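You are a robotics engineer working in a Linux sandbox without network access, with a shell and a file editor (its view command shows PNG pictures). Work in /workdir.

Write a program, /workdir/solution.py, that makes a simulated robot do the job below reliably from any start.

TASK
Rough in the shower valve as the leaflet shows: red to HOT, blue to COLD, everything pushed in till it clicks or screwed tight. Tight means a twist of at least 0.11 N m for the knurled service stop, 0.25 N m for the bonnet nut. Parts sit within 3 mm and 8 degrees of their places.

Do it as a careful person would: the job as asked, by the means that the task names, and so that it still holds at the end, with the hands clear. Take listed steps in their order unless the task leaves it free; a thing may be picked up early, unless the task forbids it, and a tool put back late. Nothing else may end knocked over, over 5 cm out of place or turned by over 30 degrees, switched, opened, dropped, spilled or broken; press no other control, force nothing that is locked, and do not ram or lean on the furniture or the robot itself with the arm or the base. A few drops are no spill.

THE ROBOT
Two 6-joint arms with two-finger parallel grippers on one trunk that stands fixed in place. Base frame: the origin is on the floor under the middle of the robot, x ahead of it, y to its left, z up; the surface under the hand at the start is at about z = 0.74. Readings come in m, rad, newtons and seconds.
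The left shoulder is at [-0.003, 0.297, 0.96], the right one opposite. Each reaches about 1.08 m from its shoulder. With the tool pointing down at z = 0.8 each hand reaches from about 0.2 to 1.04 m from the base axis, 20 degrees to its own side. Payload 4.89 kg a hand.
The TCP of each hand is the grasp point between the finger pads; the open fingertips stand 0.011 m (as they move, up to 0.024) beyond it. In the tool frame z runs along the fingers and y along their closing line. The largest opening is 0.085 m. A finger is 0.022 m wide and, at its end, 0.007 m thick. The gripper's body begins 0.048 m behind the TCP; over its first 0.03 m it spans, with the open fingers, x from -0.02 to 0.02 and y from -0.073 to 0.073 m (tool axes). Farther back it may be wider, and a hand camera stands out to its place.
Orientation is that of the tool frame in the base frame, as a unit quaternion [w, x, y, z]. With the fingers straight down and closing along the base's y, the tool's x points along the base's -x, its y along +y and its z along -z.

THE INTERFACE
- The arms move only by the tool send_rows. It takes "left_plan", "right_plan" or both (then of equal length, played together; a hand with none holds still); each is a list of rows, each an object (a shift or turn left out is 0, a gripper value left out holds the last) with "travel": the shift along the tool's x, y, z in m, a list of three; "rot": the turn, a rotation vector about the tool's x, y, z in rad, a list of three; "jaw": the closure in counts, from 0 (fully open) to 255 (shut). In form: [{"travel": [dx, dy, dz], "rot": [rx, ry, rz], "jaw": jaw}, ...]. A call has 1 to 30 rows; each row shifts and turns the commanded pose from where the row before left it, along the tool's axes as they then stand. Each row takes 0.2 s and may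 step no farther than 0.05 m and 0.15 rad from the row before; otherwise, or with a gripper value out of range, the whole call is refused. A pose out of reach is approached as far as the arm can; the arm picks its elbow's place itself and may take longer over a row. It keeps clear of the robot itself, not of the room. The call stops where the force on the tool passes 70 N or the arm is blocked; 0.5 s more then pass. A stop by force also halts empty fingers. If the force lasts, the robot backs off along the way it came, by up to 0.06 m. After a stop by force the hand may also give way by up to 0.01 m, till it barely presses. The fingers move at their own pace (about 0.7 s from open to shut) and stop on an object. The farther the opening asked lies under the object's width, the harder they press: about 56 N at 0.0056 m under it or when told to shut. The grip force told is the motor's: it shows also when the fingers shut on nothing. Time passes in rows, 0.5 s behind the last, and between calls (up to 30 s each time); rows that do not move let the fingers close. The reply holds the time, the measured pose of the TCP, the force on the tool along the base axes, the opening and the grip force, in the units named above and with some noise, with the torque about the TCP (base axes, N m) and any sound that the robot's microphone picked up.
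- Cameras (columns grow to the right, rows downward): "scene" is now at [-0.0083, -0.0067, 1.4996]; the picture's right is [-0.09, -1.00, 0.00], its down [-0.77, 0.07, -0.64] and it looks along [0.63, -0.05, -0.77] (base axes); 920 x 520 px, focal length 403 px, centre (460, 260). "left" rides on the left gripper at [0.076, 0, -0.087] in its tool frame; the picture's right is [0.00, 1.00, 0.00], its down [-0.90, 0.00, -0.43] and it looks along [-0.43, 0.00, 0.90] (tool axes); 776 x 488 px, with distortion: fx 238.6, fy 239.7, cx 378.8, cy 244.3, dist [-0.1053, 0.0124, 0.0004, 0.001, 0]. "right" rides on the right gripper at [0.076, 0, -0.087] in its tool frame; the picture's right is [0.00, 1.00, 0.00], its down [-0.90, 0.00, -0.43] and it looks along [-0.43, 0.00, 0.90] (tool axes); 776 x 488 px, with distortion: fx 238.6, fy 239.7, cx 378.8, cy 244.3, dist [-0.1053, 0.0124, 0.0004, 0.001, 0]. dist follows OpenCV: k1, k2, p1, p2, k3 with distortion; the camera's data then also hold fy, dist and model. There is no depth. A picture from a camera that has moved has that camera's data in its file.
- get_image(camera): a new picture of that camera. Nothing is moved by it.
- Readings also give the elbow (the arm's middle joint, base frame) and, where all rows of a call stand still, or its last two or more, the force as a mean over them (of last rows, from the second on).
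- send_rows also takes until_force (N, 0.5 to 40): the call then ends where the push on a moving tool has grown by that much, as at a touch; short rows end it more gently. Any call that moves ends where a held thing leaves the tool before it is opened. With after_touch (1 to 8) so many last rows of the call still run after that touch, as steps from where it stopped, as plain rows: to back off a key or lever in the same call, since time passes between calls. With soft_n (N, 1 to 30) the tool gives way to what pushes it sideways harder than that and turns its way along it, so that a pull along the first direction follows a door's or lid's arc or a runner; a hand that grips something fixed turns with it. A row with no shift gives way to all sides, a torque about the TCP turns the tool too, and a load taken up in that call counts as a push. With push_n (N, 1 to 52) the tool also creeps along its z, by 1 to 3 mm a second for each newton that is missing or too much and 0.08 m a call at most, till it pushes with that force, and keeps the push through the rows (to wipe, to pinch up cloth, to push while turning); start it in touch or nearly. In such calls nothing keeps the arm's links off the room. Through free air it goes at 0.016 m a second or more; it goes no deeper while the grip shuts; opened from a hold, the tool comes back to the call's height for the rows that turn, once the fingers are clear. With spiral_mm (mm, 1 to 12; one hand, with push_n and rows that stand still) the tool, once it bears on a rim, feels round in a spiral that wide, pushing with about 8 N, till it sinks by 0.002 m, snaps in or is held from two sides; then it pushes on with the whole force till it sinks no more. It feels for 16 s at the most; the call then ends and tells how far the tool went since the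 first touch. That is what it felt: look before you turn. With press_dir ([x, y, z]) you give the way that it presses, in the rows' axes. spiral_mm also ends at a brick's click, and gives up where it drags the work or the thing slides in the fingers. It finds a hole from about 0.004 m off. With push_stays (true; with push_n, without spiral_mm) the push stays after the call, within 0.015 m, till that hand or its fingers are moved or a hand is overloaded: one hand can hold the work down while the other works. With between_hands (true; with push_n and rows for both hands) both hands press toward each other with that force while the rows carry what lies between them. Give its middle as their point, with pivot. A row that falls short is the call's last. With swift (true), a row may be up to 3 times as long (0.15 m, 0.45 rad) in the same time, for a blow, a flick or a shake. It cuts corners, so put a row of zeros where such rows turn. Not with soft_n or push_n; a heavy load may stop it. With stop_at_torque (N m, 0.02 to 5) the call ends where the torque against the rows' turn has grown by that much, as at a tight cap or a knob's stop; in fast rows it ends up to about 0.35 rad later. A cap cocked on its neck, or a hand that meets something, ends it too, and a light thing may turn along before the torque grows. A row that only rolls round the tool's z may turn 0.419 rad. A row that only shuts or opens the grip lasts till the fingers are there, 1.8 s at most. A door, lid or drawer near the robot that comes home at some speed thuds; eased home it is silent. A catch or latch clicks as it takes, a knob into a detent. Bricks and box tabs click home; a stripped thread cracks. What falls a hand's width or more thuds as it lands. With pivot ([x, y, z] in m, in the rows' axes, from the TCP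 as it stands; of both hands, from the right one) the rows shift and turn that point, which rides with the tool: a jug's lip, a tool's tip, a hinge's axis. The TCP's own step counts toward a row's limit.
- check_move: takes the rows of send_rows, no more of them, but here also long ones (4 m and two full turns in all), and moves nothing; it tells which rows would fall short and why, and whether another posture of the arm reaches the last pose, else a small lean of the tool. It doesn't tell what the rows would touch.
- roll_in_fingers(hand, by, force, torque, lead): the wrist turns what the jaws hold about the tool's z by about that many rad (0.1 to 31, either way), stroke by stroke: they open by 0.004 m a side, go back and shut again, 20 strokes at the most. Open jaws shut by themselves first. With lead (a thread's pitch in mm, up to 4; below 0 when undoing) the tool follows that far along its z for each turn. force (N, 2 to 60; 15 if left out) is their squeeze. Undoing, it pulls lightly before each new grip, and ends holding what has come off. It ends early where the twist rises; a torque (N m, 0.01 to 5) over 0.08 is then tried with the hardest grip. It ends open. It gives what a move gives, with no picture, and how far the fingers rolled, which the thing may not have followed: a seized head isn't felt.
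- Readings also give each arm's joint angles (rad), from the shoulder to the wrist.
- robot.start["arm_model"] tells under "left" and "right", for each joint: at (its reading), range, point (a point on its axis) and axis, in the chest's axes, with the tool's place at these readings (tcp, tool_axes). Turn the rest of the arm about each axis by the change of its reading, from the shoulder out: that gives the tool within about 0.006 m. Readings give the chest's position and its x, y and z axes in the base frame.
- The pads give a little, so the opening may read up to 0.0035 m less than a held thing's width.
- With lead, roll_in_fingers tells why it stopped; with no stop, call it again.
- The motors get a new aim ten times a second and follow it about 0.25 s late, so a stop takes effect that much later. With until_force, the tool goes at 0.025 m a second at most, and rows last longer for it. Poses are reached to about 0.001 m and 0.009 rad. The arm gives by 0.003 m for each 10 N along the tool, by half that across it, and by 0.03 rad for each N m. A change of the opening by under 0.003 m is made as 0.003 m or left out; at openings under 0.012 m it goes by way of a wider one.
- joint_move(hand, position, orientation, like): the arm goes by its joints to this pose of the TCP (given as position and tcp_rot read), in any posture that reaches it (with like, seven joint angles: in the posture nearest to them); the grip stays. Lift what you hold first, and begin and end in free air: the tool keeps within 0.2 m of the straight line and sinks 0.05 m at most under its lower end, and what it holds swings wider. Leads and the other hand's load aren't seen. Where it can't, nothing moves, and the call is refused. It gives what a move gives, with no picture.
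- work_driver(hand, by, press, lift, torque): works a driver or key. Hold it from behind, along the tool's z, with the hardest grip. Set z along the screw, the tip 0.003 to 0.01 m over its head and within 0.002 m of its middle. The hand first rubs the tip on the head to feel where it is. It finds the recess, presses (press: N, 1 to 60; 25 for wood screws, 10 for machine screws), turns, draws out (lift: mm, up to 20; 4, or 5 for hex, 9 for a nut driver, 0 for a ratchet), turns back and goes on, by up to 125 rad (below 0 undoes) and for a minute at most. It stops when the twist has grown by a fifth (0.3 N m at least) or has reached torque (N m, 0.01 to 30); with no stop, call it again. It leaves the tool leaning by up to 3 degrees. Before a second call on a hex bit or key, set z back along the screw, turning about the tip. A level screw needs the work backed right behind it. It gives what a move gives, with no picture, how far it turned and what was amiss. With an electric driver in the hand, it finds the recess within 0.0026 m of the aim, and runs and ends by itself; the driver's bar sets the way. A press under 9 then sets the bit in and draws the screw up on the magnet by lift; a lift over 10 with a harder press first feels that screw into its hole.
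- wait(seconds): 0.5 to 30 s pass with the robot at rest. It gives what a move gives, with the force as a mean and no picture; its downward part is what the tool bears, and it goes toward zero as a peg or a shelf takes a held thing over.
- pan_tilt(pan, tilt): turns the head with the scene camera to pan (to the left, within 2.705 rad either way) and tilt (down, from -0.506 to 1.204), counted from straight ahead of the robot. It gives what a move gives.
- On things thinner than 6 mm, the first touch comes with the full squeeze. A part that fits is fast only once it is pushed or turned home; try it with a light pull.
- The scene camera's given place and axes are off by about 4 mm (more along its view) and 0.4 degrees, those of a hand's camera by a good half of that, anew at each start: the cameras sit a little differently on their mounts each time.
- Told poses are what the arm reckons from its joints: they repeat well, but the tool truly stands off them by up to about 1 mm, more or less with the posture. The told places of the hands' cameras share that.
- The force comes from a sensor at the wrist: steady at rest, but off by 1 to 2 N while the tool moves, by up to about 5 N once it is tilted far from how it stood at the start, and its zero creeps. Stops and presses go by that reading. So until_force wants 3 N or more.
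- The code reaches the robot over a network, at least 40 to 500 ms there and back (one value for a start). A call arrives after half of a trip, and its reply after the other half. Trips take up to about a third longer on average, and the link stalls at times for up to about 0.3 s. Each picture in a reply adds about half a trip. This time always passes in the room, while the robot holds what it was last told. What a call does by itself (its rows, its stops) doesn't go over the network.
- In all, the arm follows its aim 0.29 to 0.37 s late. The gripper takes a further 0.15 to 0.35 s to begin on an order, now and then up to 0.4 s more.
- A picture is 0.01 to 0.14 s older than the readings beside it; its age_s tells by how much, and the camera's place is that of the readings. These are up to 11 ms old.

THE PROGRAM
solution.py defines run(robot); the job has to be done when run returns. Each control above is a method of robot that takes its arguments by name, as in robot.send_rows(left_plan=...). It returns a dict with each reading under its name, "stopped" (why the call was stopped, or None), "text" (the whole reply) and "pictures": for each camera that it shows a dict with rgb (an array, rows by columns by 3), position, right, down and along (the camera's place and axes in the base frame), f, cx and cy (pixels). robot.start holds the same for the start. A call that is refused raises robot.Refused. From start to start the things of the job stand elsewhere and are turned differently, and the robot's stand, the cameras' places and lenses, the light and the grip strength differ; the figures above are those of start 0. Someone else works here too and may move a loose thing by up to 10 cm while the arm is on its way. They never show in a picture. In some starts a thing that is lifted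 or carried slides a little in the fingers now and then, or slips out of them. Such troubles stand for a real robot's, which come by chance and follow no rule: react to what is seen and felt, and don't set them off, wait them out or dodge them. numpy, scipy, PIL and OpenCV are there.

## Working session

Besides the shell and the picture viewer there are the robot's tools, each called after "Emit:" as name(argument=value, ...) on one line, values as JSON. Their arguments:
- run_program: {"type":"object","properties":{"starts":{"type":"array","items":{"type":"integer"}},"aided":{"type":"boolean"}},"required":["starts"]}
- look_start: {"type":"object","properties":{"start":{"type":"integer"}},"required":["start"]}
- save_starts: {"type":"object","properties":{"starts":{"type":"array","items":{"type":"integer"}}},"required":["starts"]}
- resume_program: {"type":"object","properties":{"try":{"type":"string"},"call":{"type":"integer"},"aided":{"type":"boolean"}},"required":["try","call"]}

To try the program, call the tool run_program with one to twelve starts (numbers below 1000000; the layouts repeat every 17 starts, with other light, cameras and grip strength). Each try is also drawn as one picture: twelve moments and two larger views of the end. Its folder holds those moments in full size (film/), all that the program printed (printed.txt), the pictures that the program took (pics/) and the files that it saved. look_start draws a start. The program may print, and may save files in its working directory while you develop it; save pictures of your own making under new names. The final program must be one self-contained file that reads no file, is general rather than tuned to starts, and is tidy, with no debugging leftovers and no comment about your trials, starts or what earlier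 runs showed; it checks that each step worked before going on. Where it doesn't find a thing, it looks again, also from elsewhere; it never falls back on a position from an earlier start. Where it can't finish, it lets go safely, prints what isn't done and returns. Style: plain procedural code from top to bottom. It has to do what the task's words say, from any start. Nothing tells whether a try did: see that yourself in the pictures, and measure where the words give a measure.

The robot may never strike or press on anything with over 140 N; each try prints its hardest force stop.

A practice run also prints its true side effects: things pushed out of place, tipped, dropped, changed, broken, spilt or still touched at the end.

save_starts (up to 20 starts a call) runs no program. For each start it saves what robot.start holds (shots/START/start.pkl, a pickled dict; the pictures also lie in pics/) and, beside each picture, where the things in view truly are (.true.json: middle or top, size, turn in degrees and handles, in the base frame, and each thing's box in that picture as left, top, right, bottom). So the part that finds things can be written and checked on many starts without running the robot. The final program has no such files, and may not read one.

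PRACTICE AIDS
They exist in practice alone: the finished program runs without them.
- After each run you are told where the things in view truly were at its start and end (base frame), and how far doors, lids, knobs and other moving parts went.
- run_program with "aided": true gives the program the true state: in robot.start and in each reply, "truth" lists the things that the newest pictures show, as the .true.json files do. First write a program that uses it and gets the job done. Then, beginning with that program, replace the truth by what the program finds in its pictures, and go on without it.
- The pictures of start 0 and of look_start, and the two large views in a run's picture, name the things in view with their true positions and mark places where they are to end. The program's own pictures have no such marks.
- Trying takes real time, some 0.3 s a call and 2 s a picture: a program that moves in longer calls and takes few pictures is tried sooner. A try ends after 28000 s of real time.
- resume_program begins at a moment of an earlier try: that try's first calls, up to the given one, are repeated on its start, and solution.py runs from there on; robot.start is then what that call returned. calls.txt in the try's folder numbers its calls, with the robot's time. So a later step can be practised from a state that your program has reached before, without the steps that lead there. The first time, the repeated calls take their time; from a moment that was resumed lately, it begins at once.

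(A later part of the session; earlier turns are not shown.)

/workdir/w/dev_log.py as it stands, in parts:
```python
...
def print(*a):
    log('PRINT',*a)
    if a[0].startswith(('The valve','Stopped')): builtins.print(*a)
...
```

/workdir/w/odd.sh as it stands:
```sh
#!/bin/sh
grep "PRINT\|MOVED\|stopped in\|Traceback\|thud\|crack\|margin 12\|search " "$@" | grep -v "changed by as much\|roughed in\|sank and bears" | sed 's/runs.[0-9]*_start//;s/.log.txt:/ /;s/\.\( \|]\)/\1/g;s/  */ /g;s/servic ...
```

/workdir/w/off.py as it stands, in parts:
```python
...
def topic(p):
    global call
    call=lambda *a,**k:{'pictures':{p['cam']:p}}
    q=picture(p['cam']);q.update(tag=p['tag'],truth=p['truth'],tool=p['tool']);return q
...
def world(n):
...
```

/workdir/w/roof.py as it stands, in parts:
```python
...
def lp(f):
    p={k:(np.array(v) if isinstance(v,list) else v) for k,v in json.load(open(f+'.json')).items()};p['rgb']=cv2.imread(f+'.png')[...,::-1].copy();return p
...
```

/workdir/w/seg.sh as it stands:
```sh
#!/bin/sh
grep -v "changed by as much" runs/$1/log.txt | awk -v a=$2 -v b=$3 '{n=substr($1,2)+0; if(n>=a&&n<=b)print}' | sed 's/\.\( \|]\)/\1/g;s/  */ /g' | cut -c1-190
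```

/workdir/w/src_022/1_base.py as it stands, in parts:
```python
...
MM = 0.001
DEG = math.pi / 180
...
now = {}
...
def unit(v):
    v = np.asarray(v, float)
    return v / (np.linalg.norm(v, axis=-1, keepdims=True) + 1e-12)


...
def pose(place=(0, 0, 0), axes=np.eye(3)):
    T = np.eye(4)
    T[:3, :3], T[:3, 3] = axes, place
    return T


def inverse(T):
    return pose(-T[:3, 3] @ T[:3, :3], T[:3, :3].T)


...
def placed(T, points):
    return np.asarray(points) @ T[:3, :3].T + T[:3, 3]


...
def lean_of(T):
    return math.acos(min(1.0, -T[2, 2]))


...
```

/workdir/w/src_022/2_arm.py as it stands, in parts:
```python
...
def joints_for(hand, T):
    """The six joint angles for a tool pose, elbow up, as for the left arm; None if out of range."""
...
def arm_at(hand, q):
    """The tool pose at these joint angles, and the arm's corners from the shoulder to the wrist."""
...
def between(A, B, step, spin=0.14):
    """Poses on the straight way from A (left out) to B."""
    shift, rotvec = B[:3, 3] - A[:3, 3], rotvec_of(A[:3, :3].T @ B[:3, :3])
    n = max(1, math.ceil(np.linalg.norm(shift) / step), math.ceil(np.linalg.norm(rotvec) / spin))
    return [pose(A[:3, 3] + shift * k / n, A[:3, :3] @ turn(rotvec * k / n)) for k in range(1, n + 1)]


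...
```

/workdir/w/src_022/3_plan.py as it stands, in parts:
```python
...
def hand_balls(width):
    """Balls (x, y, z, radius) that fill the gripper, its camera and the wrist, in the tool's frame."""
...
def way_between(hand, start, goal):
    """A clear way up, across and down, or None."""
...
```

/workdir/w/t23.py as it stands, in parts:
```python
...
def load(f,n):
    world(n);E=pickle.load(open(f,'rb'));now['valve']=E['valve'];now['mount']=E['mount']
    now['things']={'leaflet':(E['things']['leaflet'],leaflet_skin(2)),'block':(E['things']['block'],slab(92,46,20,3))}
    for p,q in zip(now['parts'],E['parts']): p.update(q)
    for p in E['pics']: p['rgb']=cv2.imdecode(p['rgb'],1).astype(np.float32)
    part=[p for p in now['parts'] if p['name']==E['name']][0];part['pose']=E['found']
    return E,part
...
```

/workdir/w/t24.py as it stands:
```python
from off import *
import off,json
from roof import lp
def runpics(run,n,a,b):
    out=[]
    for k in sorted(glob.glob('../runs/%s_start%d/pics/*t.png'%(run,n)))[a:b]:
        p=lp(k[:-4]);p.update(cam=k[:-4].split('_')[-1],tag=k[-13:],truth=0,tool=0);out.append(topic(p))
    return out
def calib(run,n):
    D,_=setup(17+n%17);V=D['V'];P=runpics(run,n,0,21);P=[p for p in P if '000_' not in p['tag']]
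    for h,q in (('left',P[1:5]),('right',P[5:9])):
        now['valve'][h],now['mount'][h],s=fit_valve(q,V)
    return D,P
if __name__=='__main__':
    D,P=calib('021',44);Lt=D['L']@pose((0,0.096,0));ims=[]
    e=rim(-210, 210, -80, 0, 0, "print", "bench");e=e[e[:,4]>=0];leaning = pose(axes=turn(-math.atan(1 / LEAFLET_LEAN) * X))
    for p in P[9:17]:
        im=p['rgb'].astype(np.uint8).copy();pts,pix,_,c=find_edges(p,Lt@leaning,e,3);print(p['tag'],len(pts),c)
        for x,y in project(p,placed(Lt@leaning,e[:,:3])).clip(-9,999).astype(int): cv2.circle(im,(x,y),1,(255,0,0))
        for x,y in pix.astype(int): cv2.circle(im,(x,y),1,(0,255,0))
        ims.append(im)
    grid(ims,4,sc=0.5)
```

Emit:
run_program(starts=[46,47,48,49,50,51,52,53,54,55,56,61], aided=true)

```text
start 46: the program ran to its end; ended at 1142 s after 414 calls; force stops 0; side effects: none; picture: runs/022_start46/film.png
truly, at the start (base frame, m): valve cartridge middle [0.688, -0.098, 0.78], turned 100.0 degrees; red supply tail middle [0.862, 0.177, 0.748], turned 105.0 degrees; red test cap middle [0.852, 0.261, 0.752], turned 124.0 degrees; knurled service stop middle [0.869, 0.013, 0.751], turned 134.0 degrees; blue supply tail middle [0.544, -0.076, 0.748], turned -29.0 degrees; blue test cap middle [0.505, -0.014, 0.752], turned -27.0 degrees; knurled service stop middle [0.762, 0.15, 0.751], turned -117.0 degrees; copper riser middle [0.494, -0.178, 0.748], turned 63.0 degrees; blanking plug middle [0.422, 0.033, 0.752], turned -142.0 degrees; bonnet nut middle [0.545, 0.096, 0.748], turned 118.0 degrees; limit ring middle [0.693, 0.216, 0.748], turned 148.0 degrees; plaster guard middle [1.0, 0.072, 0.768], turned 117.0 degrees; drilled block middle [0.598, -0.159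, 0.75], turned -135.0 degrees; leaflet middle [0.816, -0.27, 0.873], turned -131.0 degrees
truly, at the end (base frame, m): red supply tail middle [0.767, 0.152, 0.782], turned 135.0 degrees; red test cap middle [0.801, 0.186, 0.782], turned 135.0 degrees; knurled service stop middle [0.711, 0.096, 0.809], turned 154.0 degrees; blue supply tail middle [0.57, -0.045, 0.782], turned -45.0 degrees; blue test cap middle [0.535, -0.08, 0.782], turned -45.0 degrees; knurled service stop middle [0.626, 0.011, 0.809], turned 149.0 degrees; copper riser middle [0.737, -0.015, 0.782], turned 45.0 degrees; blanking plug middle [0.625, 0.096, 0.783], turned -135.0 degrees; plaster guard middle [0.668, 0.053, 0.839], turned 117.0 degrees
The valve is roughed in.

start 47: the program ran to its end; ended at 1365 s after 408 calls; force stops 0; side effects: none; picture: runs/022_start47/film.png
truly, at the start (base frame, m): valve cartridge middle [0.845, 0.037, 0.78], turned -3.0 degrees; red supply tail middle [0.756, 0.072, 0.748], turned 130.0 degrees; red test cap middle [0.71, 0.116, 0.752], turned 153.0 degrees; knurled service stop middle [0.559, -0.039, 0.751], turned -168.0 degrees; blue supply tail middle [0.501, -0.212, 0.748], turned -56.0 degrees; blue test cap middle [0.489, -0.113, 0.752], turned -26.0 degrees; knurled service stop middle [0.451, -0.351, 0.751], turned 105.0 degrees; copper riser middle [0.545, -0.451, 0.748], turned 37.0 degrees; blanking plug middle [0.532, -0.266, 0.752], turned -123.0 degrees; bonnet nut middle [0.901, 0.192, 0.748], turned 136.0 degrees; limit ring middle [0.789, 0.003, 0.748], turned -32.0 degrees; plaster guard middle [0.985, -0.019, 0.768], turned -155.0 degrees; drilled block middle [0.633, -0.336, 0.75], turned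 -135.0 degrees; leaflet middle [0.887, -0.379, 0.873], turned -125.0 degrees
truly, at the end (base frame, m): red supply tail middle [0.802, -0.025, 0.782], turned 135.0 degrees; red test cap middle [0.837, 0.01, 0.782], turned 135.0 degrees; knurled service stop middle [0.746, -0.081, 0.809], turned 153.0 degrees; blue supply tail middle [0.605, -0.222, 0.782], turned -45.0 degrees; blue test cap middle [0.57, -0.257, 0.782], turned -45.0 degrees; knurled service stop middle [0.661, -0.166, 0.809], turned 151.0 degrees; copper riser middle [0.772, -0.192, 0.782], turned 45.0 degrees; blanking plug middle [0.661, -0.081, 0.782], turned -135.0 degrees; plaster guard middle [0.704, -0.124, 0.839], turned -155.0 degrees; drilled block middle [0.633, -0.336, 0.75], turned -135.0 degrees
The valve is roughed in.

start 48: the program ran to its end; ended at 1162 s after 419 calls; force stops 0; side effects: none; picture: runs/022_start48/film.png
truly, at the start (base frame, m): valve cartridge middle [0.923, 0.043, 0.78], turned 123.0 degrees; red supply tail middle [0.903, 0.233, 0.748], turned 123.0 degrees; red test cap middle [0.819, 0.226, 0.752], turned 108.0 degrees; knurled service stop middle [0.575, -0.145, 0.751], turned -156.0 degrees; blue supply tail middle [0.58, -0.045, 0.748], turned -63.0 degrees; blue test cap middle [0.637, -0.106, 0.752], turned -77.0 degrees; knurled service stop middle [0.452, -0.168, 0.751], turned -36.0 degrees; copper riser middle [0.563, -0.275, 0.748], turned 57.0 degrees; blanking plug middle [0.683, 0.055, 0.752], turned -116.0 degrees; bonnet nut middle [0.931, 0.16, 0.748], turned -97.0 degrees; limit ring middle [0.61, -0.221, 0.748], turned -168.0 degrees; plaster guard middle [0.743, 0.18, 0.768], turned -54.0 degrees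; drilled block middle [0.704, -0.194, 0.75], turned -135.0 degrees
truly, at the end (base frame, m): red supply tail middle [0.873, 0.116, 0.782], turned 135.0 degrees; red test cap middle [0.908, 0.151, 0.782], turned 135.0 degrees; knurled service stop middle [0.732, -0.025, 0.809], turned -165.0 degrees; blue supply tail middle [0.676, -0.081, 0.782], turned -45.0 degrees; blue test cap middle [0.641, -0.116, 0.782], turned -45.0 degrees; knurled service stop middle [0.817, 0.06, 0.809], turned 151.0 degrees; copper riser middle [0.843, -0.051, 0.782], turned 45.0 degrees; blanking plug middle [0.732, 0.06, 0.782], turned -135.0 degrees; plaster guard middle [0.774, 0.018, 0.839], turned -49.0 degrees
The valve is roughed in.

start 49: the program ran to its end; ended at 1218 s after 423 calls; force stops 0; side effects: none; picture: runs/022_start49/film.png
truly, at the start (base frame, m): valve cartridge middle [0.848, 0.095, 0.78], turned -21.0 degrees; red supply tail middle [0.761, 0.124, 0.748], turned 166.0 degrees; red test cap middle [0.8, 0.26, 0.752], turned 158.0 degrees; knurled service stop middle [0.61, -0.019, 0.751], turned 175.0 degrees; blue supply tail middle [0.579, -0.196, 0.748], turned -47.0 degrees; blue test cap middle [0.467, -0.14, 0.752], turned -12.0 degrees; knurled service stop middle [0.536, 0.008, 0.751], turned -17.0 degrees; copper riser middle [0.566, -0.335, 0.748], turned 56.0 degrees; blanking plug middle [0.496, -0.071, 0.752], turned -133.0 degrees; bonnet nut middle [0.665, 0.076, 0.748], turned 34.0 degrees; limit ring middle [1.04, 0.092, 0.748], turned -161.0 degrees; plaster guard middle [0.937, 0.019, 0.768], turned -174.0 degrees; drilled block middle [0.633, -0.265, 0.75], turned -135.0 degrees; leaflet middle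 [0.896, -0.333, 0.873], turned -148.0 degrees
truly, at the end (base frame, m): red supply tail middle [0.802, 0.046, 0.782], turned 135.0 degrees; red test cap middle [0.837, 0.08, 0.782], turned 135.0 degrees; knurled service stop middle [0.746, -0.01, 0.809], turned 78.0 degrees; blue supply tail middle [0.605, -0.151, 0.782], turned -45.0 degrees; blue test cap middle [0.57, -0.186, 0.782], turned -45.0 degrees; knurled service stop middle [0.661, -0.095, 0.809], turned -167.0 degrees; copper riser middle [0.772, -0.121, 0.782], turned 45.0 degrees; blanking plug middle [0.661, -0.01, 0.782], turned -135.0 degrees; plaster guard middle [0.704, -0.053, 0.839], turned -177.0 degrees; drilled block middle [0.633, -0.265, 0.75], turned -135.0 degrees
The valve is roughed in.

start 50: the program ran to its end; ended at 1223 s after 438 calls; force stops 0; side effects: none; picture: runs/022_start50/film.png
truly, at the start (base frame, m): valve cartridge middle [0.74, 0.108, 0.78], turned -11.0 degrees; red supply tail middle [0.884, 0.241, 0.748], turned 158.0 degrees; red test cap middle [0.952, 0.306, 0.752], turned 146.0 degrees; knurled service stop middle [0.732, -0.113, 0.751], turned -53.0 degrees; blue supply tail middle [0.61, 0.046, 0.748], turned -9.0 degrees; blue test cap middle [0.548, -0.077, 0.752], turned -39.0 degrees; knurled service stop middle [0.808, -0.362, 0.751], turned -115.0 degrees; copper riser middle [0.564, -0.202, 0.748], turned 57.0 degrees; blanking plug middle [0.662, -0.065, 0.752], turned -102.0 degrees; bonnet nut middle [1.038, 0.226, 0.748], turned -37.0 degrees; limit ring middle [0.894, 0.157, 0.748], turned -156.0 degrees; plaster guard middle [0.966, 0.11, 0.768], turned 131.0 degrees; drilled block middle [0.704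, -0.194, 0.75], turned -135.0 degrees
truly, at the end (base frame, m): red supply tail middle [0.873, 0.116, 0.782], turned 135.0 degrees; red test cap middle [0.907, 0.151, 0.782], turned 135.0 degrees; knurled service stop middle [0.817, 0.06, 0.809], turned 150.0 degrees; blue supply tail middle [0.676, -0.081, 0.782], turned -45.0 degrees; blue test cap middle [0.641, -0.115, 0.782], turned -45.0 degrees; knurled service stop middle [0.732, -0.025, 0.809], turned -165.0 degrees; copper riser middle [0.843, -0.051, 0.782], turned 45.0 degrees; blanking plug middle [0.731, 0.061, 0.782], turned -135.0 degrees; plaster guard middle [0.774, 0.018, 0.839], turned 132.0 degrees
The valve is roughed in.

start 51: the program ran to its end; ended at 1938 s after 633 calls; force stops 0; side effects: sv plug on the floor; picture: runs/022_start51/film.png
truly, at the start (base frame, m): valve cartridge middle [0.81, -0.219, 0.78], turned -3.0 degrees; red supply tail middle [0.709, 0.124, 0.748], turned 157.0 degrees; red test cap middle [0.756, 0.225, 0.752], turned 102.0 degrees; knurled service stop middle [0.379, -0.323, 0.751], turned -46.0 degrees; blue supply tail middle [0.538, -0.214, 0.748], turned -77.0 degrees; blue test cap middle [0.396, -0.219, 0.752], turned -21.0 degrees; knurled service stop middle [0.502, -0.314, 0.751], turned 16.0 degrees; copper riser middle [0.576, -0.4, 0.748], turned 45.0 degrees; blanking plug middle [0.413, -0.119, 0.752], turned -111.0 degrees; bonnet nut middle [0.631, 0.062, 0.748], turned -56.0 degrees; limit ring middle [0.487, -0.089, 0.748], turned -177.0 degrees; plaster guard middle [0.909, -0.064, 0.768], turned 120.0 degrees; leaflet middle [0.86, -0.393, 0.873], turned -139.0 degrees; drilled block middle [0.598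, -0.3, 0.75], turned -135.0 degrees
truly, at the end (base frame, m): valve cartridge middle [0.667, -0.087, 0.82], turned -135.0 degrees; red supply tail middle [0.767, 0.01, 0.782], turned 135.0 degrees; red test cap middle [0.801, 0.045, 0.782], turned 135.0 degrees; knurled service stop middle [0.711, -0.046, 0.809], turned 61.0 degrees; blue supply tail middle [0.57, -0.187, 0.782], turned -45.0 degrees; blue test cap middle [0.535, -0.222, 0.782], turned -45.0 degrees; knurled service stop middle [0.626, -0.131, 0.809], turned 138.0 degrees; copper riser middle [0.576, -0.4, 0.748], turned 45.0 degrees; blanking plug middle [0.542, 0.041, 0.012], turned 113.0 degrees; bonnet nut middle [0.668, -0.088, 0.818], turned -73.0 degrees; limit ring middle [0.668, -0.088, 0.842], turned 168.0 degrees; plaster guard middle [0.909, -0.064, 0.768], turned 120.0 degrees; drilled block middle [0.598, -0.3, 0.75], turned -135.0 degrees
Stopped: the blanking plug could not be fitted

start 52: the program ran to its end; ended at 1132 s after 399 calls; force stops 0; side effects: none; picture: runs/022_start52/film.png
truly, at the start (base frame, m): valve cartridge middle [0.56, -0.169, 0.78], turned -30.0 degrees; red supply tail middle [0.77, 0.118, 0.748], turned 164.0 degrees; red test cap middle [0.818, 0.245, 0.752], turned 154.0 degrees; knurled service stop middle [0.888, 0.0, 0.751], turned -13.0 degrees; blue supply tail middle [0.478, -0.074, 0.748], turned -36.0 degrees; blue test cap middle [0.423, -0.193, 0.752], turned -46.0 degrees; knurled service stop middle [0.48, -0.227, 0.751], turned 141.0 degrees; copper riser middle [0.659, -0.392, 0.748], turned 70.0 degrees; blanking plug middle [0.546, -0.001, 0.752], turned -108.0 degrees; bonnet nut middle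 [0.81, 0.037, 0.748], turned -66.0 degrees; limit ring middle [0.827, -0.123, 0.748], turned 18.0 degrees; plaster guard middle [0.933, 0.123, 0.768], turned -126.0 degrees; drilled block middle [0.633, -0.265, 0.75], turned -135.0 degrees
truly, at the end (base frame, m): red supply tail middle [0.802, 0.046, 0.782], turned 135.0 degrees; red test cap middle [0.837, 0.08, 0.782], turned 135.0 degrees; knurled service stop middle [0.746, -0.01, 0.809], turned 135.0 degrees; blue supply tail middle [0.605, -0.151, 0.782], turned -45.0 degrees; blue test cap middle [0.57, -0.186, 0.782], turned -45.0 degrees; knurled service stop middle [0.661, -0.095, 0.809], turned -165.0 degrees; copper riser middle [0.772, -0.121, 0.782], turned 45.0 degrees; blanking plug middle [0.661, -0.01, 0.782], turned -135.0 degrees; plaster guard middle [0.704, -0.053, 0.839], turned -141.0 degrees; drilled block middle [0.633, -0.265, 0.75], turned -135.0 degrees
The valve is roughed in.

start 53: the program ran to its end; ended at 1408 s after 471 calls; force stops 0; side effects: none; picture: runs/022_start53/film.png
truly, at the start (base frame, m): valve cartridge middle [0.768, -0.201, 0.78], turned 36.0 degrees; red supply tail middle [0.706, 0.104, 0.748], turned 163.0 degrees; red test cap middle [0.797, 0.275, 0.752], turned 112.0 degrees; knurled service stop middle [0.76, -0.118, 0.751], turned -112.0 degrees; blue supply tail middle [0.522, -0.212, 0.748], turned -25.0 degrees; blue test cap middle [0.534, -0.101, 0.752], turned -51.0 degrees; knurled service stop middle [0.704, -0.304, 0.751], turned -81.0 degrees; copper riser middle [0.433, -0.294, 0.748], turned 69.0 degrees; blanking plug middle [0.583, -0.143, 0.752], turned -147.0 degrees; bonnet nut middle [0.563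, 0.002, 0.748], turned -70.0 degrees; limit ring middle [0.787, 0.166, 0.748], turned -8.0 degrees; plaster guard middle [0.862, 0.074, 0.768], turned 176.0 degrees; drilled block middle [0.633, -0.265, 0.75], turned -135.0 degrees
truly, at the end (base frame, m): red supply tail middle [0.802, 0.046, 0.782], turned 135.0 degrees; red test cap middle [0.837, 0.08, 0.782], turned 135.0 degrees; knurled service stop middle [0.746, -0.01, 0.809], turned 136.0 degrees; blue supply tail middle [0.605, -0.151, 0.782], turned -45.0 degrees; blue test cap middle [0.57, -0.186, 0.782], turned -45.0 degrees; knurled service stop middle [0.661, -0.095, 0.809], turned -165.0 degrees; copper riser middle [0.772, -0.121, 0.782], turned 45.0 degrees; blanking plug middle [0.661, -0.01, 0.782], turned -135.0 degrees; plaster guard middle [0.704, -0.053, 0.839], turned -179.0 degrees; drilled block middle [0.633, -0.265, 0.75], turned -135.0 degrees
The valve is roughed in.

start 54: the program ran to its end; ended at 1265 s after 462 calls; force stops 0; side effects: none; picture: runs/022_start54/film.png
truly, at the start (base frame, m): valve cartridge middle [0.576, 0.461, 0.78], turned -163.0 degrees; red supply tail middle [0.477, 0.575, 0.748], turned 178.0 degrees; red test cap middle [0.361, 0.742, 0.752], turned 155.0 degrees; knurled service stop middle [0.542, 0.311, 0.751], turned 50.0 degrees; blue supply tail middle [0.454, 0.17, 0.748], turned 23.0 degrees; blue test cap middle [0.383, 0.073, 0.752], turned 3.0 degrees; knurled service stop middle [0.315, 0.346, 0.751], turned -49.0 degrees; copper riser middle [0.655, 0.124, 0.748], turned 130.0 degrees; blanking plug middle [0.283, 0.265, 0.752], turned -68.0 degrees; bonnet nut middle [0.292, 0.553, 0.748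], turned -113.0 degrees; limit ring middle [0.33, 0.433, 0.748], turned 0.0 degrees; plaster guard middle [0.518, 0.715, 0.768], turned 37.0 degrees; drilled block middle [0.535, 0.21, 0.75], turned -90.0 degrees; leaflet middle [0.757, 0.492, 0.873], turned -103.0 degrees
truly, at the end (base frame, m): red supply tail middle [0.435, 0.549, 0.782], turned 180.0 degrees; red test cap middle [0.435, 0.598, 0.782], turned 0.0 degrees; knurled service stop middle [0.435, 0.35, 0.809], turned -28.0 degrees; blue supply tail middle [0.435, 0.271, 0.782], turned 0.0 degrees; blue test cap middle [0.435, 0.222, 0.782], turned 0.0 degrees; knurled service stop middle [0.435, 0.47, 0.809], turned 30.0 degrees; copper riser middle [0.532, 0.41, 0.782], turned 90.0 degrees; blanking plug middle [0.375, 0.41, 0.782], turned -90.0 degrees; plaster guard middle [0.435, 0.41, 0.839], turned 7.0 degrees; louver slat middle [0.361, 1.017, 0.772], turned -90.0 degrees; louver slat middle [0.407, 1.017, 0.772], turned -90.0 degrees
The valve is roughed in.

start 55: the program ran to its end; ended at 1327 s after 426 calls; force stops 0; side effects: none; picture: runs/022_start55/film.png
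truly, at the start (base frame, m): valve cartridge middle [0.92, 0.056, 0.78], turned -16.0 degrees; red supply tail middle [0.881, 0.187, 0.748], turned 129.0 degrees; red test cap middle [0.798, 0.112, 0.752], turned 155.0 degrees; knurled service stop middle [0.61, -0.109, 0.751], turned -57.0 degrees; blue supply tail middle [0.534, -0.122, 0.748], turned -43.0 degrees; blue test cap middle [0.498, -0.096, 0.752], turned -67.0 degrees; knurled service stop middle [0.628, -0.013, 0.751], turned 39.0 degrees; copper riser middle [0.493, -0.244, 0.748], turned 21.0 degrees; blanking plug middle [0.546, -0.027, 0.752], turned -136.0 degrees; bonnet nut middle [0.576, 0.029, 0.748], turned -42.0 degrees; limit ring middle [0.845, -0.153, 0.748], turned -161.0 degrees; plaster guard middle [0.674, 0.08, 0.768], turned -80.0 degrees; drilled block middle [0.668, -0.23, 0.75], turned -135.0 degrees; leaflet middle [0.992, -0.248, 0.873], turned -135.0 degrees
truly, at the end (base frame, m): red supply tail middle [0.837, 0.081, 0.782], turned 135.0 degrees; red test cap middle [0.872, 0.116, 0.782], turned 135.0 degrees; knurled service stop middle [0.697, -0.06, 0.809], turned -164.0 degrees; blue supply tail middle [0.64, -0.116, 0.782], turned -45.0 degrees; blue test cap middle [0.606, -0.151, 0.782], turned -45.0 degrees; knurled service stop middle [0.781, 0.025, 0.809], turned 150.0 degrees; copper riser middle [0.807, -0.086, 0.782], turned 45.0 degrees; blanking plug middle [0.696, 0.025, 0.782], turned -136.0 degrees; plaster guard middle [0.739, -0.018, 0.839], turned -93.0 degrees
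The valve is roughed in.

start 56: the program ran to its end; ended at 1283 s after 427 calls; force stops 0; side effects: none; picture: runs/022_start56/film.png
truly, at the start (base frame, m): valve cartridge middle [0.789, -0.275, 0.78], turned 64.0 degrees; red supply tail middle [0.881, 0.134, 0.748], turned 153.0 degrees; red test cap middle [0.802, 0.09, 0.752], turned 138.0 degrees; knurled service stop middle [0.632, -0.162, 0.751], turned -139.0 degrees; blue supply tail middle [0.551, -0.275, 0.748], turned -52.0 degrees; blue test cap middle [0.568, -0.149, 0.752], turned -25.0 degrees; knurled service stop middle [0.865, -0.135, 0.751], turned 116.0 degrees; copper riser middle [0.717, -0.438, 0.748], turned 14.0 degrees; blanking plug middle [0.615, -0.057, 0.752], turned -129.0 degrees; bonnet nut middle [0.717, 0.083, 0.748], turned 114.0 degrees; limit ring middle [0.609, -0.286, 0.748], turned 125.0 degrees; plaster guard middle [1.057, 0.137, 0.768], turned 169.0 degrees; drilled block middle [0.668, -0.3, 0.75], turned -135.0 degrees; leaflet middle [1.002, -0.292, 0.873], turned -128.0 degrees
truly, at the end (base frame, m): red supply tail middle [0.837, 0.01, 0.782], turned 135.0 degrees; red test cap middle [0.872, 0.045, 0.782], turned 135.0 degrees; knurled service stop middle [0.781, -0.046, 0.809], turned 136.0 degrees; blue supply tail middle [0.641, -0.187, 0.782], turned -45.0 degrees; blue test cap middle [0.606, -0.221, 0.782], turned -45.0 degrees; knurled service stop middle [0.697, -0.131, 0.809], turned -165.0 degrees; copper riser middle [0.807, -0.157, 0.782], turned 45.0 degrees; blanking plug middle [0.696, -0.046, 0.782], turned -135.0 degrees; plaster guard middle [0.739, -0.088, 0.839], turned 153.0 degrees; drilled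 block middle [0.668, -0.3, 0.75], turned -135.0 degrees
The valve is roughed in.

start 61: the program ran to its end; ended at 1449 s after 484 calls; force stops 0; side effects: none; picture: runs/022_start61/film.png
truly, at the start (base frame, m): valve cartridge middle [0.617, 0.002, 0.78], turned 99.0 degrees; red supply tail middle [0.938, 0.03, 0.748], turned 155.0 degrees; red test cap middle [0.809, 0.092, 0.752], turned 145.0 degrees; knurled service stop middle [0.542, -0.057, 0.751], turned -60.0 degrees; blue supply tail middle [0.542, -0.141, 0.748], turned -51.0 degrees; blue test cap middle [0.451, -0.178, 0.752], turned -59.0 degrees; knurled service stop middle [0.618, -0.08, 0.751], turned 84.0 degrees; copper riser middle [0.745, -0.395, 0.748], turned 64.0 degrees; blanking plug middle [0.595, -0.235, 0.752], turned -165.0 degrees; bonnet nut middle [1.042, 0.173, 0.748], turned -104.0 degrees; limit ring middle [0.61, -0.155, 0.748], turned 79.0 degrees; plaster guard middle [0.906, 0.245, 0.768], turned -159.0 degrees; drilled block middle [0.668, -0.3, 0.75], turned -135.0 degrees; leaflet middle [0.957, -0.164, 0.873], turned -137.0 degrees
truly, at the end (base frame, m): red supply tail middle [0.837, 0.01, 0.782], turned -45.0 degrees; red test cap middle [0.872, 0.045, 0.782], turned 135.0 degrees; knurled service stop middle [0.697, -0.131, 0.809], turned -165.0 degrees; blue supply tail middle [0.641, -0.187, 0.782], turned -45.0 degrees; blue test cap middle [0.606, -0.221, 0.782], turned -45.0 degrees; knurled service stop middle [0.781, -0.046, 0.809], turned 123.0 degrees; copper riser middle [0.807, -0.157, 0.782], turned 45.0 degrees; blanking plug middle [0.696, -0.046, 0.782], turned -135.0 degrees; plaster guard middle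 [0.739, -0.088, 0.839], turned 171.0 degrees; drilled block middle [0.668, -0.3, 0.75], turned -135.0 degrees
The valve is roughed in.
```

```bash
cd /workdir; sh w/odd.sh runs/022*/log.txt | head -70
```

```text
46 #7 measure_leaflet [-130 -239 0] margin 12 err [ 1.3 -3.9] 1.0
46 #246 search blue tail True
46 #276 search blue tail True
47 #8 measure_leaflet [ -67 -216 0] margin 12 err [-0.9 -0.7] -0.2
47 #50 MOVED knurled stop [-339 19 11] -> [-273 26 11] 90 -20.0
48 #8 measure_leaflet [-142 -233 0] margin 12 err [-1.6 3.6] -0.2
49 #8 measure_leaflet [ -43 -233 0] margin 12 err [-0.3 4.8] 2.6
49 #100 PRINT stop at HOT: the fingers missed it
49 #121 search stop at HOT True
50 #8 measure_leaflet [ 55 -176 0] margin 12 err [ 1.3 -6.8] -0.2
51 #8 measure_leaflet [ -77 -258 0] margin 12 err [-3 -6.4] 0.2
51 #56 search red tail True
51 #243 search red tail True
51 #285 MOVED blanking plug [-201 159 12] -> [-235 171 12] 90 108.0
51 #286 send_rows heard: thud, thud
51 #288 MOVED blanking plug [-235 171 12] -> [ 4 180 -728] 90 113.0
51 #428 search blanking plug False
51 #428 PRINT blanking plug: the blanking plug is nowhere to be seen
51 #530 search blanking plug False
51 #530 PRINT blanking plug: the blanking plug is nowhere to be seen
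51 #631 search blanking plug False
51 #631 PRINT blanking plug: the blanking plug is nowhere to be seen
51 #631 PRINT Stopped: the blanking plug could not be fitted
51 #633 PRINT Not done: blanking plug, copper riser, plaster guard
52 #8 measure_leaflet [ 68 -228 0] margin 12 err [-1.5 -3.1] 0.3
53 #8 measure_leaflet [ 36 -260 0] margin 12 err [-1.8 -0.1] 0.1
53 #106 PRINT stop at HOT: the fingers met something on their way down
53 #261 send_rows stopped in row 14 (right hand): the held thing left the tool
53 #261 PRINT red tail: the right hand was stopped on its way
53 #263 PRINT red tail: it is not in the fingers as it should be
53 #274 search plaster guard True
53 #448 search plaster guard True
54 #5 MOVED louver slat [0.3 1 0.8] -> [0.4 1 0.8] 0 -90.0
54 #5 MOVED louver slat [0.4 1 0.8] -> [0.4 1 0.8] 0 -90.0
54 #7 measure_leaflet [ 102 -227 0] margin 12 err [-1.5 -0.1] 0.0
54 #81 search blue tail True
54 #302 search blue tail True
54 #360 send_rows stopped in row 6 (left hand): the held thing left the tool
54 #360 PRINT red test cap: it slipped out of the fingers
54 #372 search red test cap True
55 #8 measure_leaflet [ 15 -242 0] margin 12 err [-2.4 1.9] 0.4
56 #8 measure_leaflet [ 28 -239 0] margin 12 err [ 1.3 -4.1] 0.1
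56 #64 search stop at HOT True
56 #109 search stop at HOT True
61 #8 measure_leaflet [ 109 -114 0] margin 12 err [ 6.8 -3.8] -0.4
61 #257 PRINT red tail: the fingers missed it
61 #268 search red tail True
61 #408 MOVED leaflet [ 102 -207 133] -> [ 108 -244 133] 0 -131.0
61 #422 MOVED leaflet [ 108 -244 133] -> [ 110 -250 133] 0 -130.0
```

```bash
cd /workdir && sh w/seg.sh 022_start51 236 290 | cut -c1-200; sed -n 279,290p runs/022_start51/calls.txt; ls runs/022_start51/pics | grep png | awk -F_ '$1>255 && $1<295' | tr '\n' ' '
```

```text
#243 measure_anyhow red supply tail at [180 120 9] 0.87 0.96 [180 120 9] 90 true [180 120 8] 90
#243 search red supply tail True
#243 look_closely red supply tail 1 [180 120 9] 0.0 T err [-0.1 0 0.5]
#243 pick_up right home cost 0.0 lean 0/0 w 15.5+13
#254 measure_held mid [ 0.4 -0.2 -0 ] rot 0.7 0.9 true [0.7 0.5 1.2] 90
#257 send_rows heard: snap
#258 push 16 gap 0.4 F [-0.7 0.4 5.9]
#262 shows_at red supply tail 0.85 [ 0.3 -0.3 0.2] 90 135.0
#262 do_step DONE red supply tail 869 cpu 102
#264 look_closely blue supply tail 0.64 [-181 3 8] 0.0 err [ 0.5 -0.7 -0 ]
#264 pick_up right home cost 0.0 lean 0/0 w 15.5+13
#274 measure_held mid [-0.8 0 0.6] rot 0.1 0.84 true [-0.3 -0.1 -0.1] 90
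#278 send_rows heard: snap
#279 push 27 gap 0.2 F [0.2 1.1 3.6]
#283 shows_at blue supply tail 0.81 [ 0.1 -0.3 0.4] 90 -45.0
#283 do_step DONE blue supply tail 910 cpu 110
#285 MOVED blanking plug [-201 159 12] -> [-235 171 12] 90 108.0
#285 look_closely blue test cap 0.92 [-284 101 13] 0.0 err [ 0.1 -0.5 0.4]
#285 pick_up right home cost 0.1 lean 0/0 w 24.3+12
#286 send_rows heard: thud, thud
#288 MOVED blanking plug [-235 171 12] -> [ 4 180 -728] 90 113.0
279 902.7 s send_rows
280 904.0 s send_rows
281 905.7 s send_rows
282 909.6 s send_rows
283 909.6 s get_image
284 914.5 s send_rows
285 914.5 s get_image
286 920.7 s send_rows
287 922.4 s send_rows
288 922.5 s get_image
289 923.5 s send_rows
290 927.0 s send_rows
256_right.png 262_right.png 272_right.png 274_right.png 276_right.png 279_right.png 281_right.png 284_right.png 292_right.png 
```

```bash
cd /workdir && cat w/m.py | head -20; ls runs/022_start51/pics | tail -n +1 | awk -F_ '$1>225 && $1<300' | tr '\n' ' '; python - <<'E'
import json,glob
for k in sorted(glob.glob('runs/022_start51/pics/2[5-9]*.json')):
    j=json.load(open(k));print(k[-14:],j['position'] if 'position' in j else list(j)[:5], j.get('time_s'))
E
```

```text
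import sys
from PIL import Image
# usage: m.py out cols scale crop(l,t,r,b or -) files...
out,cols,sc,crop=sys.argv[1],int(sys.argv[2]),float(sys.argv[3]),sys.argv[4]
ims=[]
for f in sys.argv[5:]:
    c=crop
    if ':' in f: f,c=f.split(':')
    im=Image.open(f).convert('RGB')
    if c!='-': im=im.crop(tuple(map(int,c.split(','))))
    ims.append(im.resize((int(im.width*sc),int(im.height*sc)),Image.BICUBIC if sc>1 else Image.LANCZOS))
w=max(i.width for i in ims);h=max(i.height for i in ims)
W=Image.new('RGB',(w*min(cols,len(ims)),h*((len(ims)+cols-1)//cols)))
for i,im in enumerate(ims): W.paste(im,((i%cols)*w,(i//cols)*h))
W.save(out);print(W.size)
228_right.json 228_right.png 235_right.json 235_right.png 252_right.json 252_right.png 256_right.json 256_right.png 262_right.json 262_right.png 272_right.json 272_right.png 274_right.json 274_right.png 276_right.json 276_right.png 279_right.json 279_right.png 281_right.json 281_right.png 284_right.json 284_right.png 292_right.json 292_right.png 252_right.json [0.4671, -0.0995, 0.9063] None
256_right.json [0.4219, -0.1262, 0.9242] None
262_right.json [0.5973, -0.1066, 0.9878] None
272_right.json [0.6425, -0.102, 1.0404] None
274_right.json [0.7331, 0.124, 0.9166] None
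276_right.json [0.7087, 0.0078, 0.8726] None
279_right.json [0.6848, 0.1248, 0.9172] None
281_right.json [0.7096, 0.0895, 0.9153] None
284_right.json [0.6773, 0.0498, 0.9245] None
292_right.json [0.7287, -0.0275, 0.888] None
```

```bash
cd /workdir && cat > w/pics.py <<'E'
import sys,glob
def pics(run):
    c=[int(l.split()[0]) for l in open('/workdir/runs/%s/calls.txt'%run) if 'get_image' in l]
    p=[k for k in sorted(glob.glob('/workdir/runs/%s/pics/*.png'%run)) if '/000_' not in k]
    return dict(zip(c,p))
if __name__=='__main__':
    d=pics(sys.argv[1]);a,b=int(sys.argv[2]),int(sys.argv[3])
    print(*[p for c,p in d.items() if a<=c<=b]);print([c for c in d if a<=c<=b],file=sys.stderr)
E
python w/m.py w/o.png 3 0.62 - $(python w/pics.py 022_start51 262 290)
```

```text
(1443, 906)[262, 264, 267, 274, 283, 285, 288]
```

View /workdir/w/o.png

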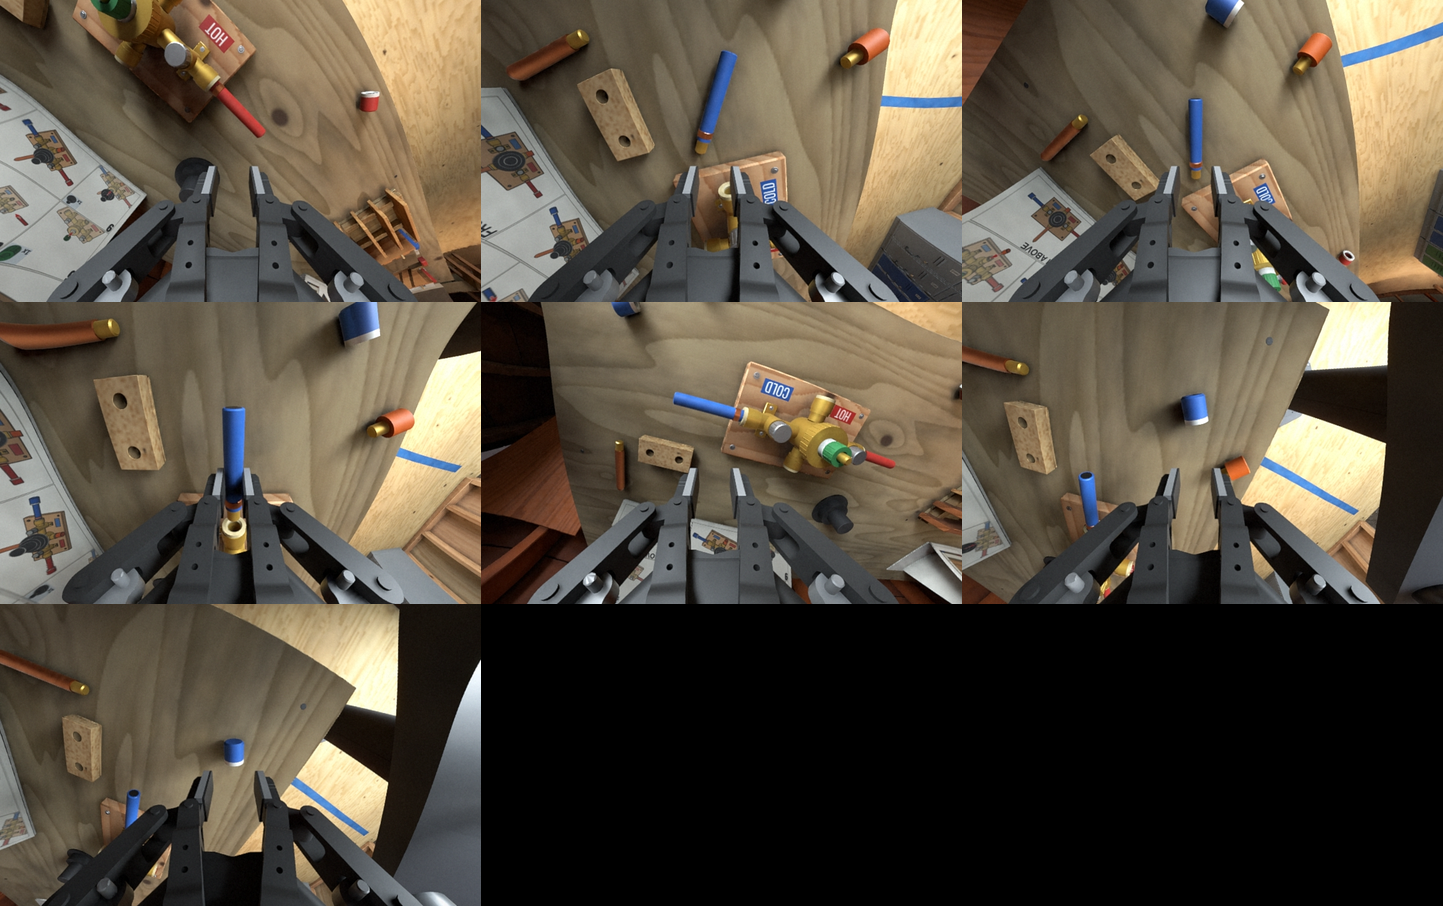

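```bash
cd /workdir/w && cat > t29.py <<'E'
from t24 import *
from pics import pics as PP
d=PP('022_start51');D,_=world(17)
def toolof(c):
    p=lp(d[c][:-4]);p.update(cam='right',tag='',truth=0,tool=0);q=topic(p)
    M=pose((0.076,0,-0.087),np.column_stack([(0,1,0),unit((-0.9,0,-0.43)),unit((-0.43,0,0.9))]))
    return q['told']@inverse(M)
A,B=toolof(283),toolof(285);V=D['V'];plug=placed(V,np.array([-201,159,12])*MM)
for p in now['parts'][:7]: p['pose']=V@p['home']
way=way_between('right',A,B);poses=[A]
for T in way: poses+=between(poses[-1],T,0.02)
b=hand_balls(28)
for T in poses:
    c=arm_at('right',joints_for('right',T))[1]
    print((placed(inverse(V),T[:3,3])/MM).round(),round(lean_of(T)/DEG),'gap',round(((np.linalg.norm(placed(T,b[:,:3])-plug,axis=1)-b[:,3]).min()-0.012)/MM),round(np.linalg.norm(c-plug,axis=1).min()/MM))
E
python t29.py; cd ..; grep -h MOVED runs/01[69]*/log.txt runs/021*/log.txt | grep -v "leaflet\|slat" | cut -c1-100 | head -20
```

```text
[-127.  -46.  153.] 0 gap 227 410
[-127.  -46.  153.] 0 gap 227 410
[-133.  -33.  150.] 0 gap 214 403
[-140.  -20.  148.] 0 gap 198 397
[-147.   -7.  145.] 0 gap 183 392
[-154.    6.  143.] 0 gap 168 387
[-162.   19.  140.] 0 gap 154 382
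[-170.   32.  138.] 0 gap 140 379
[-179.   44.  135.] 0 gap 128 376
[-187.   56.  133.] 0 gap 117 373
[-196.   68.  130.] 0 gap 107 371
[-206.   80.  128.] 0 gap 99 366
[-215.   92.  125.] 0 gap 91 362
[-225.  104.  123.] 0 gap 85 358
[-235.  115.  120.] 0 gap 82 354
[-235.  115.  102.] 0 gap 66 337
[-235.  115.   84.] 0 gap 51 319
#45 MOVED thick frame rail [ 608. -109.   31.] -> [608. -63.  31.] 0 -135.0
#51 MOVED thick frame rail [ 607. -111.   31.] -> [607. -65.  31.] 0 -135.0
#51 MOVED thick frame rail [ 608. -110.   31.] -> [608. -63.  31.] 0 -135.0
#50 MOVED thick frame rail [606. -66.  31.] -> [ 606. -113.   31.] 0 -135.0
#405 MOVED copper riser [-362.   22.    8.] -> [-361.  -31.    8.] 90 69.0
#408 MOVED copper riser [-361.  -31.    8.] -> [-367.  -63.    8.] 90 -111.0
#243 MOVED red supply tail [245.  44.   8.] -> [288.  36.   8.] 90 129.0
#245 MOVED red supply tail [288.  36.   8.] -> [305.  30.   8.] 90 129.0
#16 MOVED red supply tail [100. 101.   8.] -> [143. 111.   8.] 90 156.0
#21 MOVED red supply tail [142. 110.   8.] -> [172. 110.   8.] 90 156.0
```

```bash
cd /workdir && sh w/seg.sh 022_start49 88 135 | cut -c1-220; echo; sh w/seg.sh 022_start53 92 125 | cut -c1-260; echo; sh w/seg.sh 022_start53 250 300 | cut -c1-220; echo;  sh w/seg.sh 022_start61 244 280 | cut -c1-220; grep -B4 -A3 "met something" runs/021_start36/log.txt | cut -c1-220
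```

```text
#88 push 7 gap 0.1 F [-0.1 1.1 4.8]
#89 press_end 0.1
#89 do_step DONE service stop at COLD 338 cpu 47
#91 look_closely service stop at HOT 0.9 [-42 91 12] 0.0 err [-0.7 0.6 0.2]
#91 pick_up right ASIDE [-100 -149 12] 0.0 cost 0.6 lean 0/0 w 11.5+12
#98 let go at [-0.6 -0 -1.3] w 0.0 F [-0.6 0.2 -0.1]
#100 PRINT service stop at HOT: the fingers missed it
#110 measure_anyhow service stop at HOT at [-42 91 12] 0.44 0.21 none true [ 22 165 12] 90
#121 measure_anyhow service stop at HOT at [ 20 168 11] 0.78 0.66 [ 22 165 12] 90 true [ 22 165 12] 90
#121 search service stop at HOT True
#121 look_closely service stop at HOT 1 [ 22 165 12] 0.0 T err [-0.8 0.1 0.3]
#121 pick_up right home cost 1.3 lean 45/45 w 21.1+13
#131 measure_held mid [0 0 0.7] rot -1.1 0.65 true [ 1 -0.8 0.5] 1

#98 look_closely service stop at HOT 0.98 [-200 -189 10] 0.0 err [ 0.5 -0.2 -0.4]
#98 pick_up right home cost 1.3 lean 45/45 w 21.1+12
#104 let go at [ 0 0.8 -44.9] w 33.599999999999994 F [ 0.2 0.6 -1.1]
#106 PRINT service stop at HOT: the fingers met something on their way down
#108 look_closely service stop at HOT 0.98 [-200 -189 10] 0.0 err [ 0.3 -0.5 -0.4]
#108 pick_up right home cost 1.4 lean 30/60 w 21.1+12
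#117 measure_held mid [-0.6 0.3 -0.1] rot -2.7 0.46 true [ 0.5 0.3 -0.4] 1
#124 shows_at service stop at HOT 0.86 [-0.5 -0.2 4.4] 0 135.0

#250 look_closely red supply tail 0.92 [113 110 7] 0.0 err [-0 0.4 -0.2]
#252 look_closely plaster guard 0.99 [201 -22 28] 1.0 err [-0.6 -0.1 0.3]
#252 pick_up right ASIDE [-320 -190 28] 1.0 cost 0.1 lean 15/15 w 37.4+13
#261 send_rows stopped in row 14 (right hand): the held thing left the tool; the commanded pose is now the measured one
#261 PRINT red supply tail: the right hand was stopped on its way
#263 PRINT red supply tail: it is not in the fingers as it should be
#274 measure_anyhow plaster guard at [-320 -191 20] 0.93 0.96 [-312 -194 28] 0 true [-312 -193 28] 0
#274 search plaster guard True
#277 look_closely red supply tail 0.81 [112 110 7] 0.0 err [-0.6 0.2 -0.2]
#277 pick_up right home cost 0.1 lean 0/15 w 15.5+13
#289 measure_held mid [-0.5 -0.1 -0.1] rot 0.3 0.81 true [-0.5 0.2 -0.1] 90
#295 send_rows heard: snap
#296 push 31 gap -0.0 F [-2 -2.3 8.3]
#300 shows_at red supply tail 0.9 [ 0 -0.1 0.7] 90 135.0
#300 do_step DONE red supply tail 1012 cpu 114

#245 shows_at limit ring 0.6 [-0.6 -0.3 -0.3] 0 34.0
#245 do_step DONE limit ring 872 cpu 93
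#247 look_closely red supply tail 0.91 [225 -56 8] 0.0 err [-0.2 -0.1 -0 ]
#247 pick_up left home cost 1.8 lean 10/10 w 15.5+13
#255 let go at [-0.3 -0.4 -0.2] w 0.0 F [0.5 0.2 0 ]
#257 PRINT red supply tail: the fingers missed it
#268 measure_anyhow red supply tail at [225 -56 8] 0.58 0.93 [291 2 8] 90 true [291 2 8] 90
#268 search red supply tail True
#268 look_closely red supply tail 1 [291 2 8] 0.0 T err [-0 0.1 0.5]
#268 pick_up left home cost 1.1 lean 10/9 w 15.5+13
#279 measure_held mid [0.6 0.1 0.1] rot 1.1 0.85 true [0.1 0.8 1.4] 90
#100 look_closely service stop at HOT 0.98 [-200. -190.   10.] 0.0  err [ 0.5  0.  -1.1]
#100 pick_up right home cost 1.3 lean 45/45 w 21.1+13
#105     send_rows stopped in row 6 (right hand): the force on the tool changed by as much as was asked; the commanded pose now lies on the row's line, as far along as the tool got
#105   let go at [  0.6   0.9 -44.4] w 34.6
#107 PRINT service stop at HOT: the fingers met something on their way down
#109 look_closely service stop at HOT 0.99 [-201. -190.   10.] 0.0  err [ 0.3 -0.2 -1.1]
#109 pick_up right home cost 1.4 lean 30/60 w 21.1+13
#121 measure_held mid [-0.9  0.1 -0. ] rot -1.8 0.49 true [-0.6 -0.2 -0.8] 1
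```

```bash
cd /workdir/w && cat > t29.py <<'E'
from t24 import *
from pics import pics as PP
run=sys.argv[1];d=PP(run);D,_=world(17+int(run.split('start')[1])%17)
def toolof(c):
    h=d[c][:-4].split('_')[-1]
    p=lp(d[c][:-4]);p.update(cam=h,tag='',truth=0,tool=0);q=topic(p)
    M=pose((0.076,0,-0.087),np.column_stack([(0,1,0),unit((-0.9,0,-0.43)),unit((-0.43,0,0.9))]))
    return h,q['told']@inverse(M)
V=D['V'];uv=lambda p:(placed(inverse(V),p)/MM).round()
if __name__=='__main__':
  for c in d:
    if int(sys.argv[2])<=c<=int(sys.argv[3]):
        h,T=toolof(c);print(c,h,uv(T[:3,3]),'axes\n',(inverse(V)@T)[:3,:3].T);print(uv(arm_at(h,joints_for(h,T))[1]),joints_for(h,T),'cam',uv(placed(T,(0.081,0,-0.098))))
E
python t29.py 022_start53 99 104; cd ..; python w/m.py w/o.png 2 0.9 - $(python w/pics.py 022_start53 98 112); sed -n 99,107p runs/022_start53/calls.txt
```

```text
101 right [-133. -170.   76.] axes
 [[-0.6801 -0.1755  0.7118]
 [-0.2535  0.9673 -0.0036]
 [-0.6879 -0.1829 -0.7023]]
[[-642.  308.  220.]
 [-342.  115.  450.]
 [-414.    3.  450.]
 [-109. -194.  303.]
 [ -36.  -81.  303.]
 [  33. -126.  246.]] [ 0.2142  0.9985  0.9572  1.3564  2.1245 -0.6508] cam [-121. -166.  203.]
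(1396, 878)
99 388.0 s send_rows
100 391.0 s send_rows
101 391.2 s get_image
102 392.4 s send_rows
103 393.5 s send_rows
104 395.4 s send_rows
105 396.4 s send_rows
106 398.3 s send_rows
107 403.9 s send_rows[98, 101, 108, 111]
```

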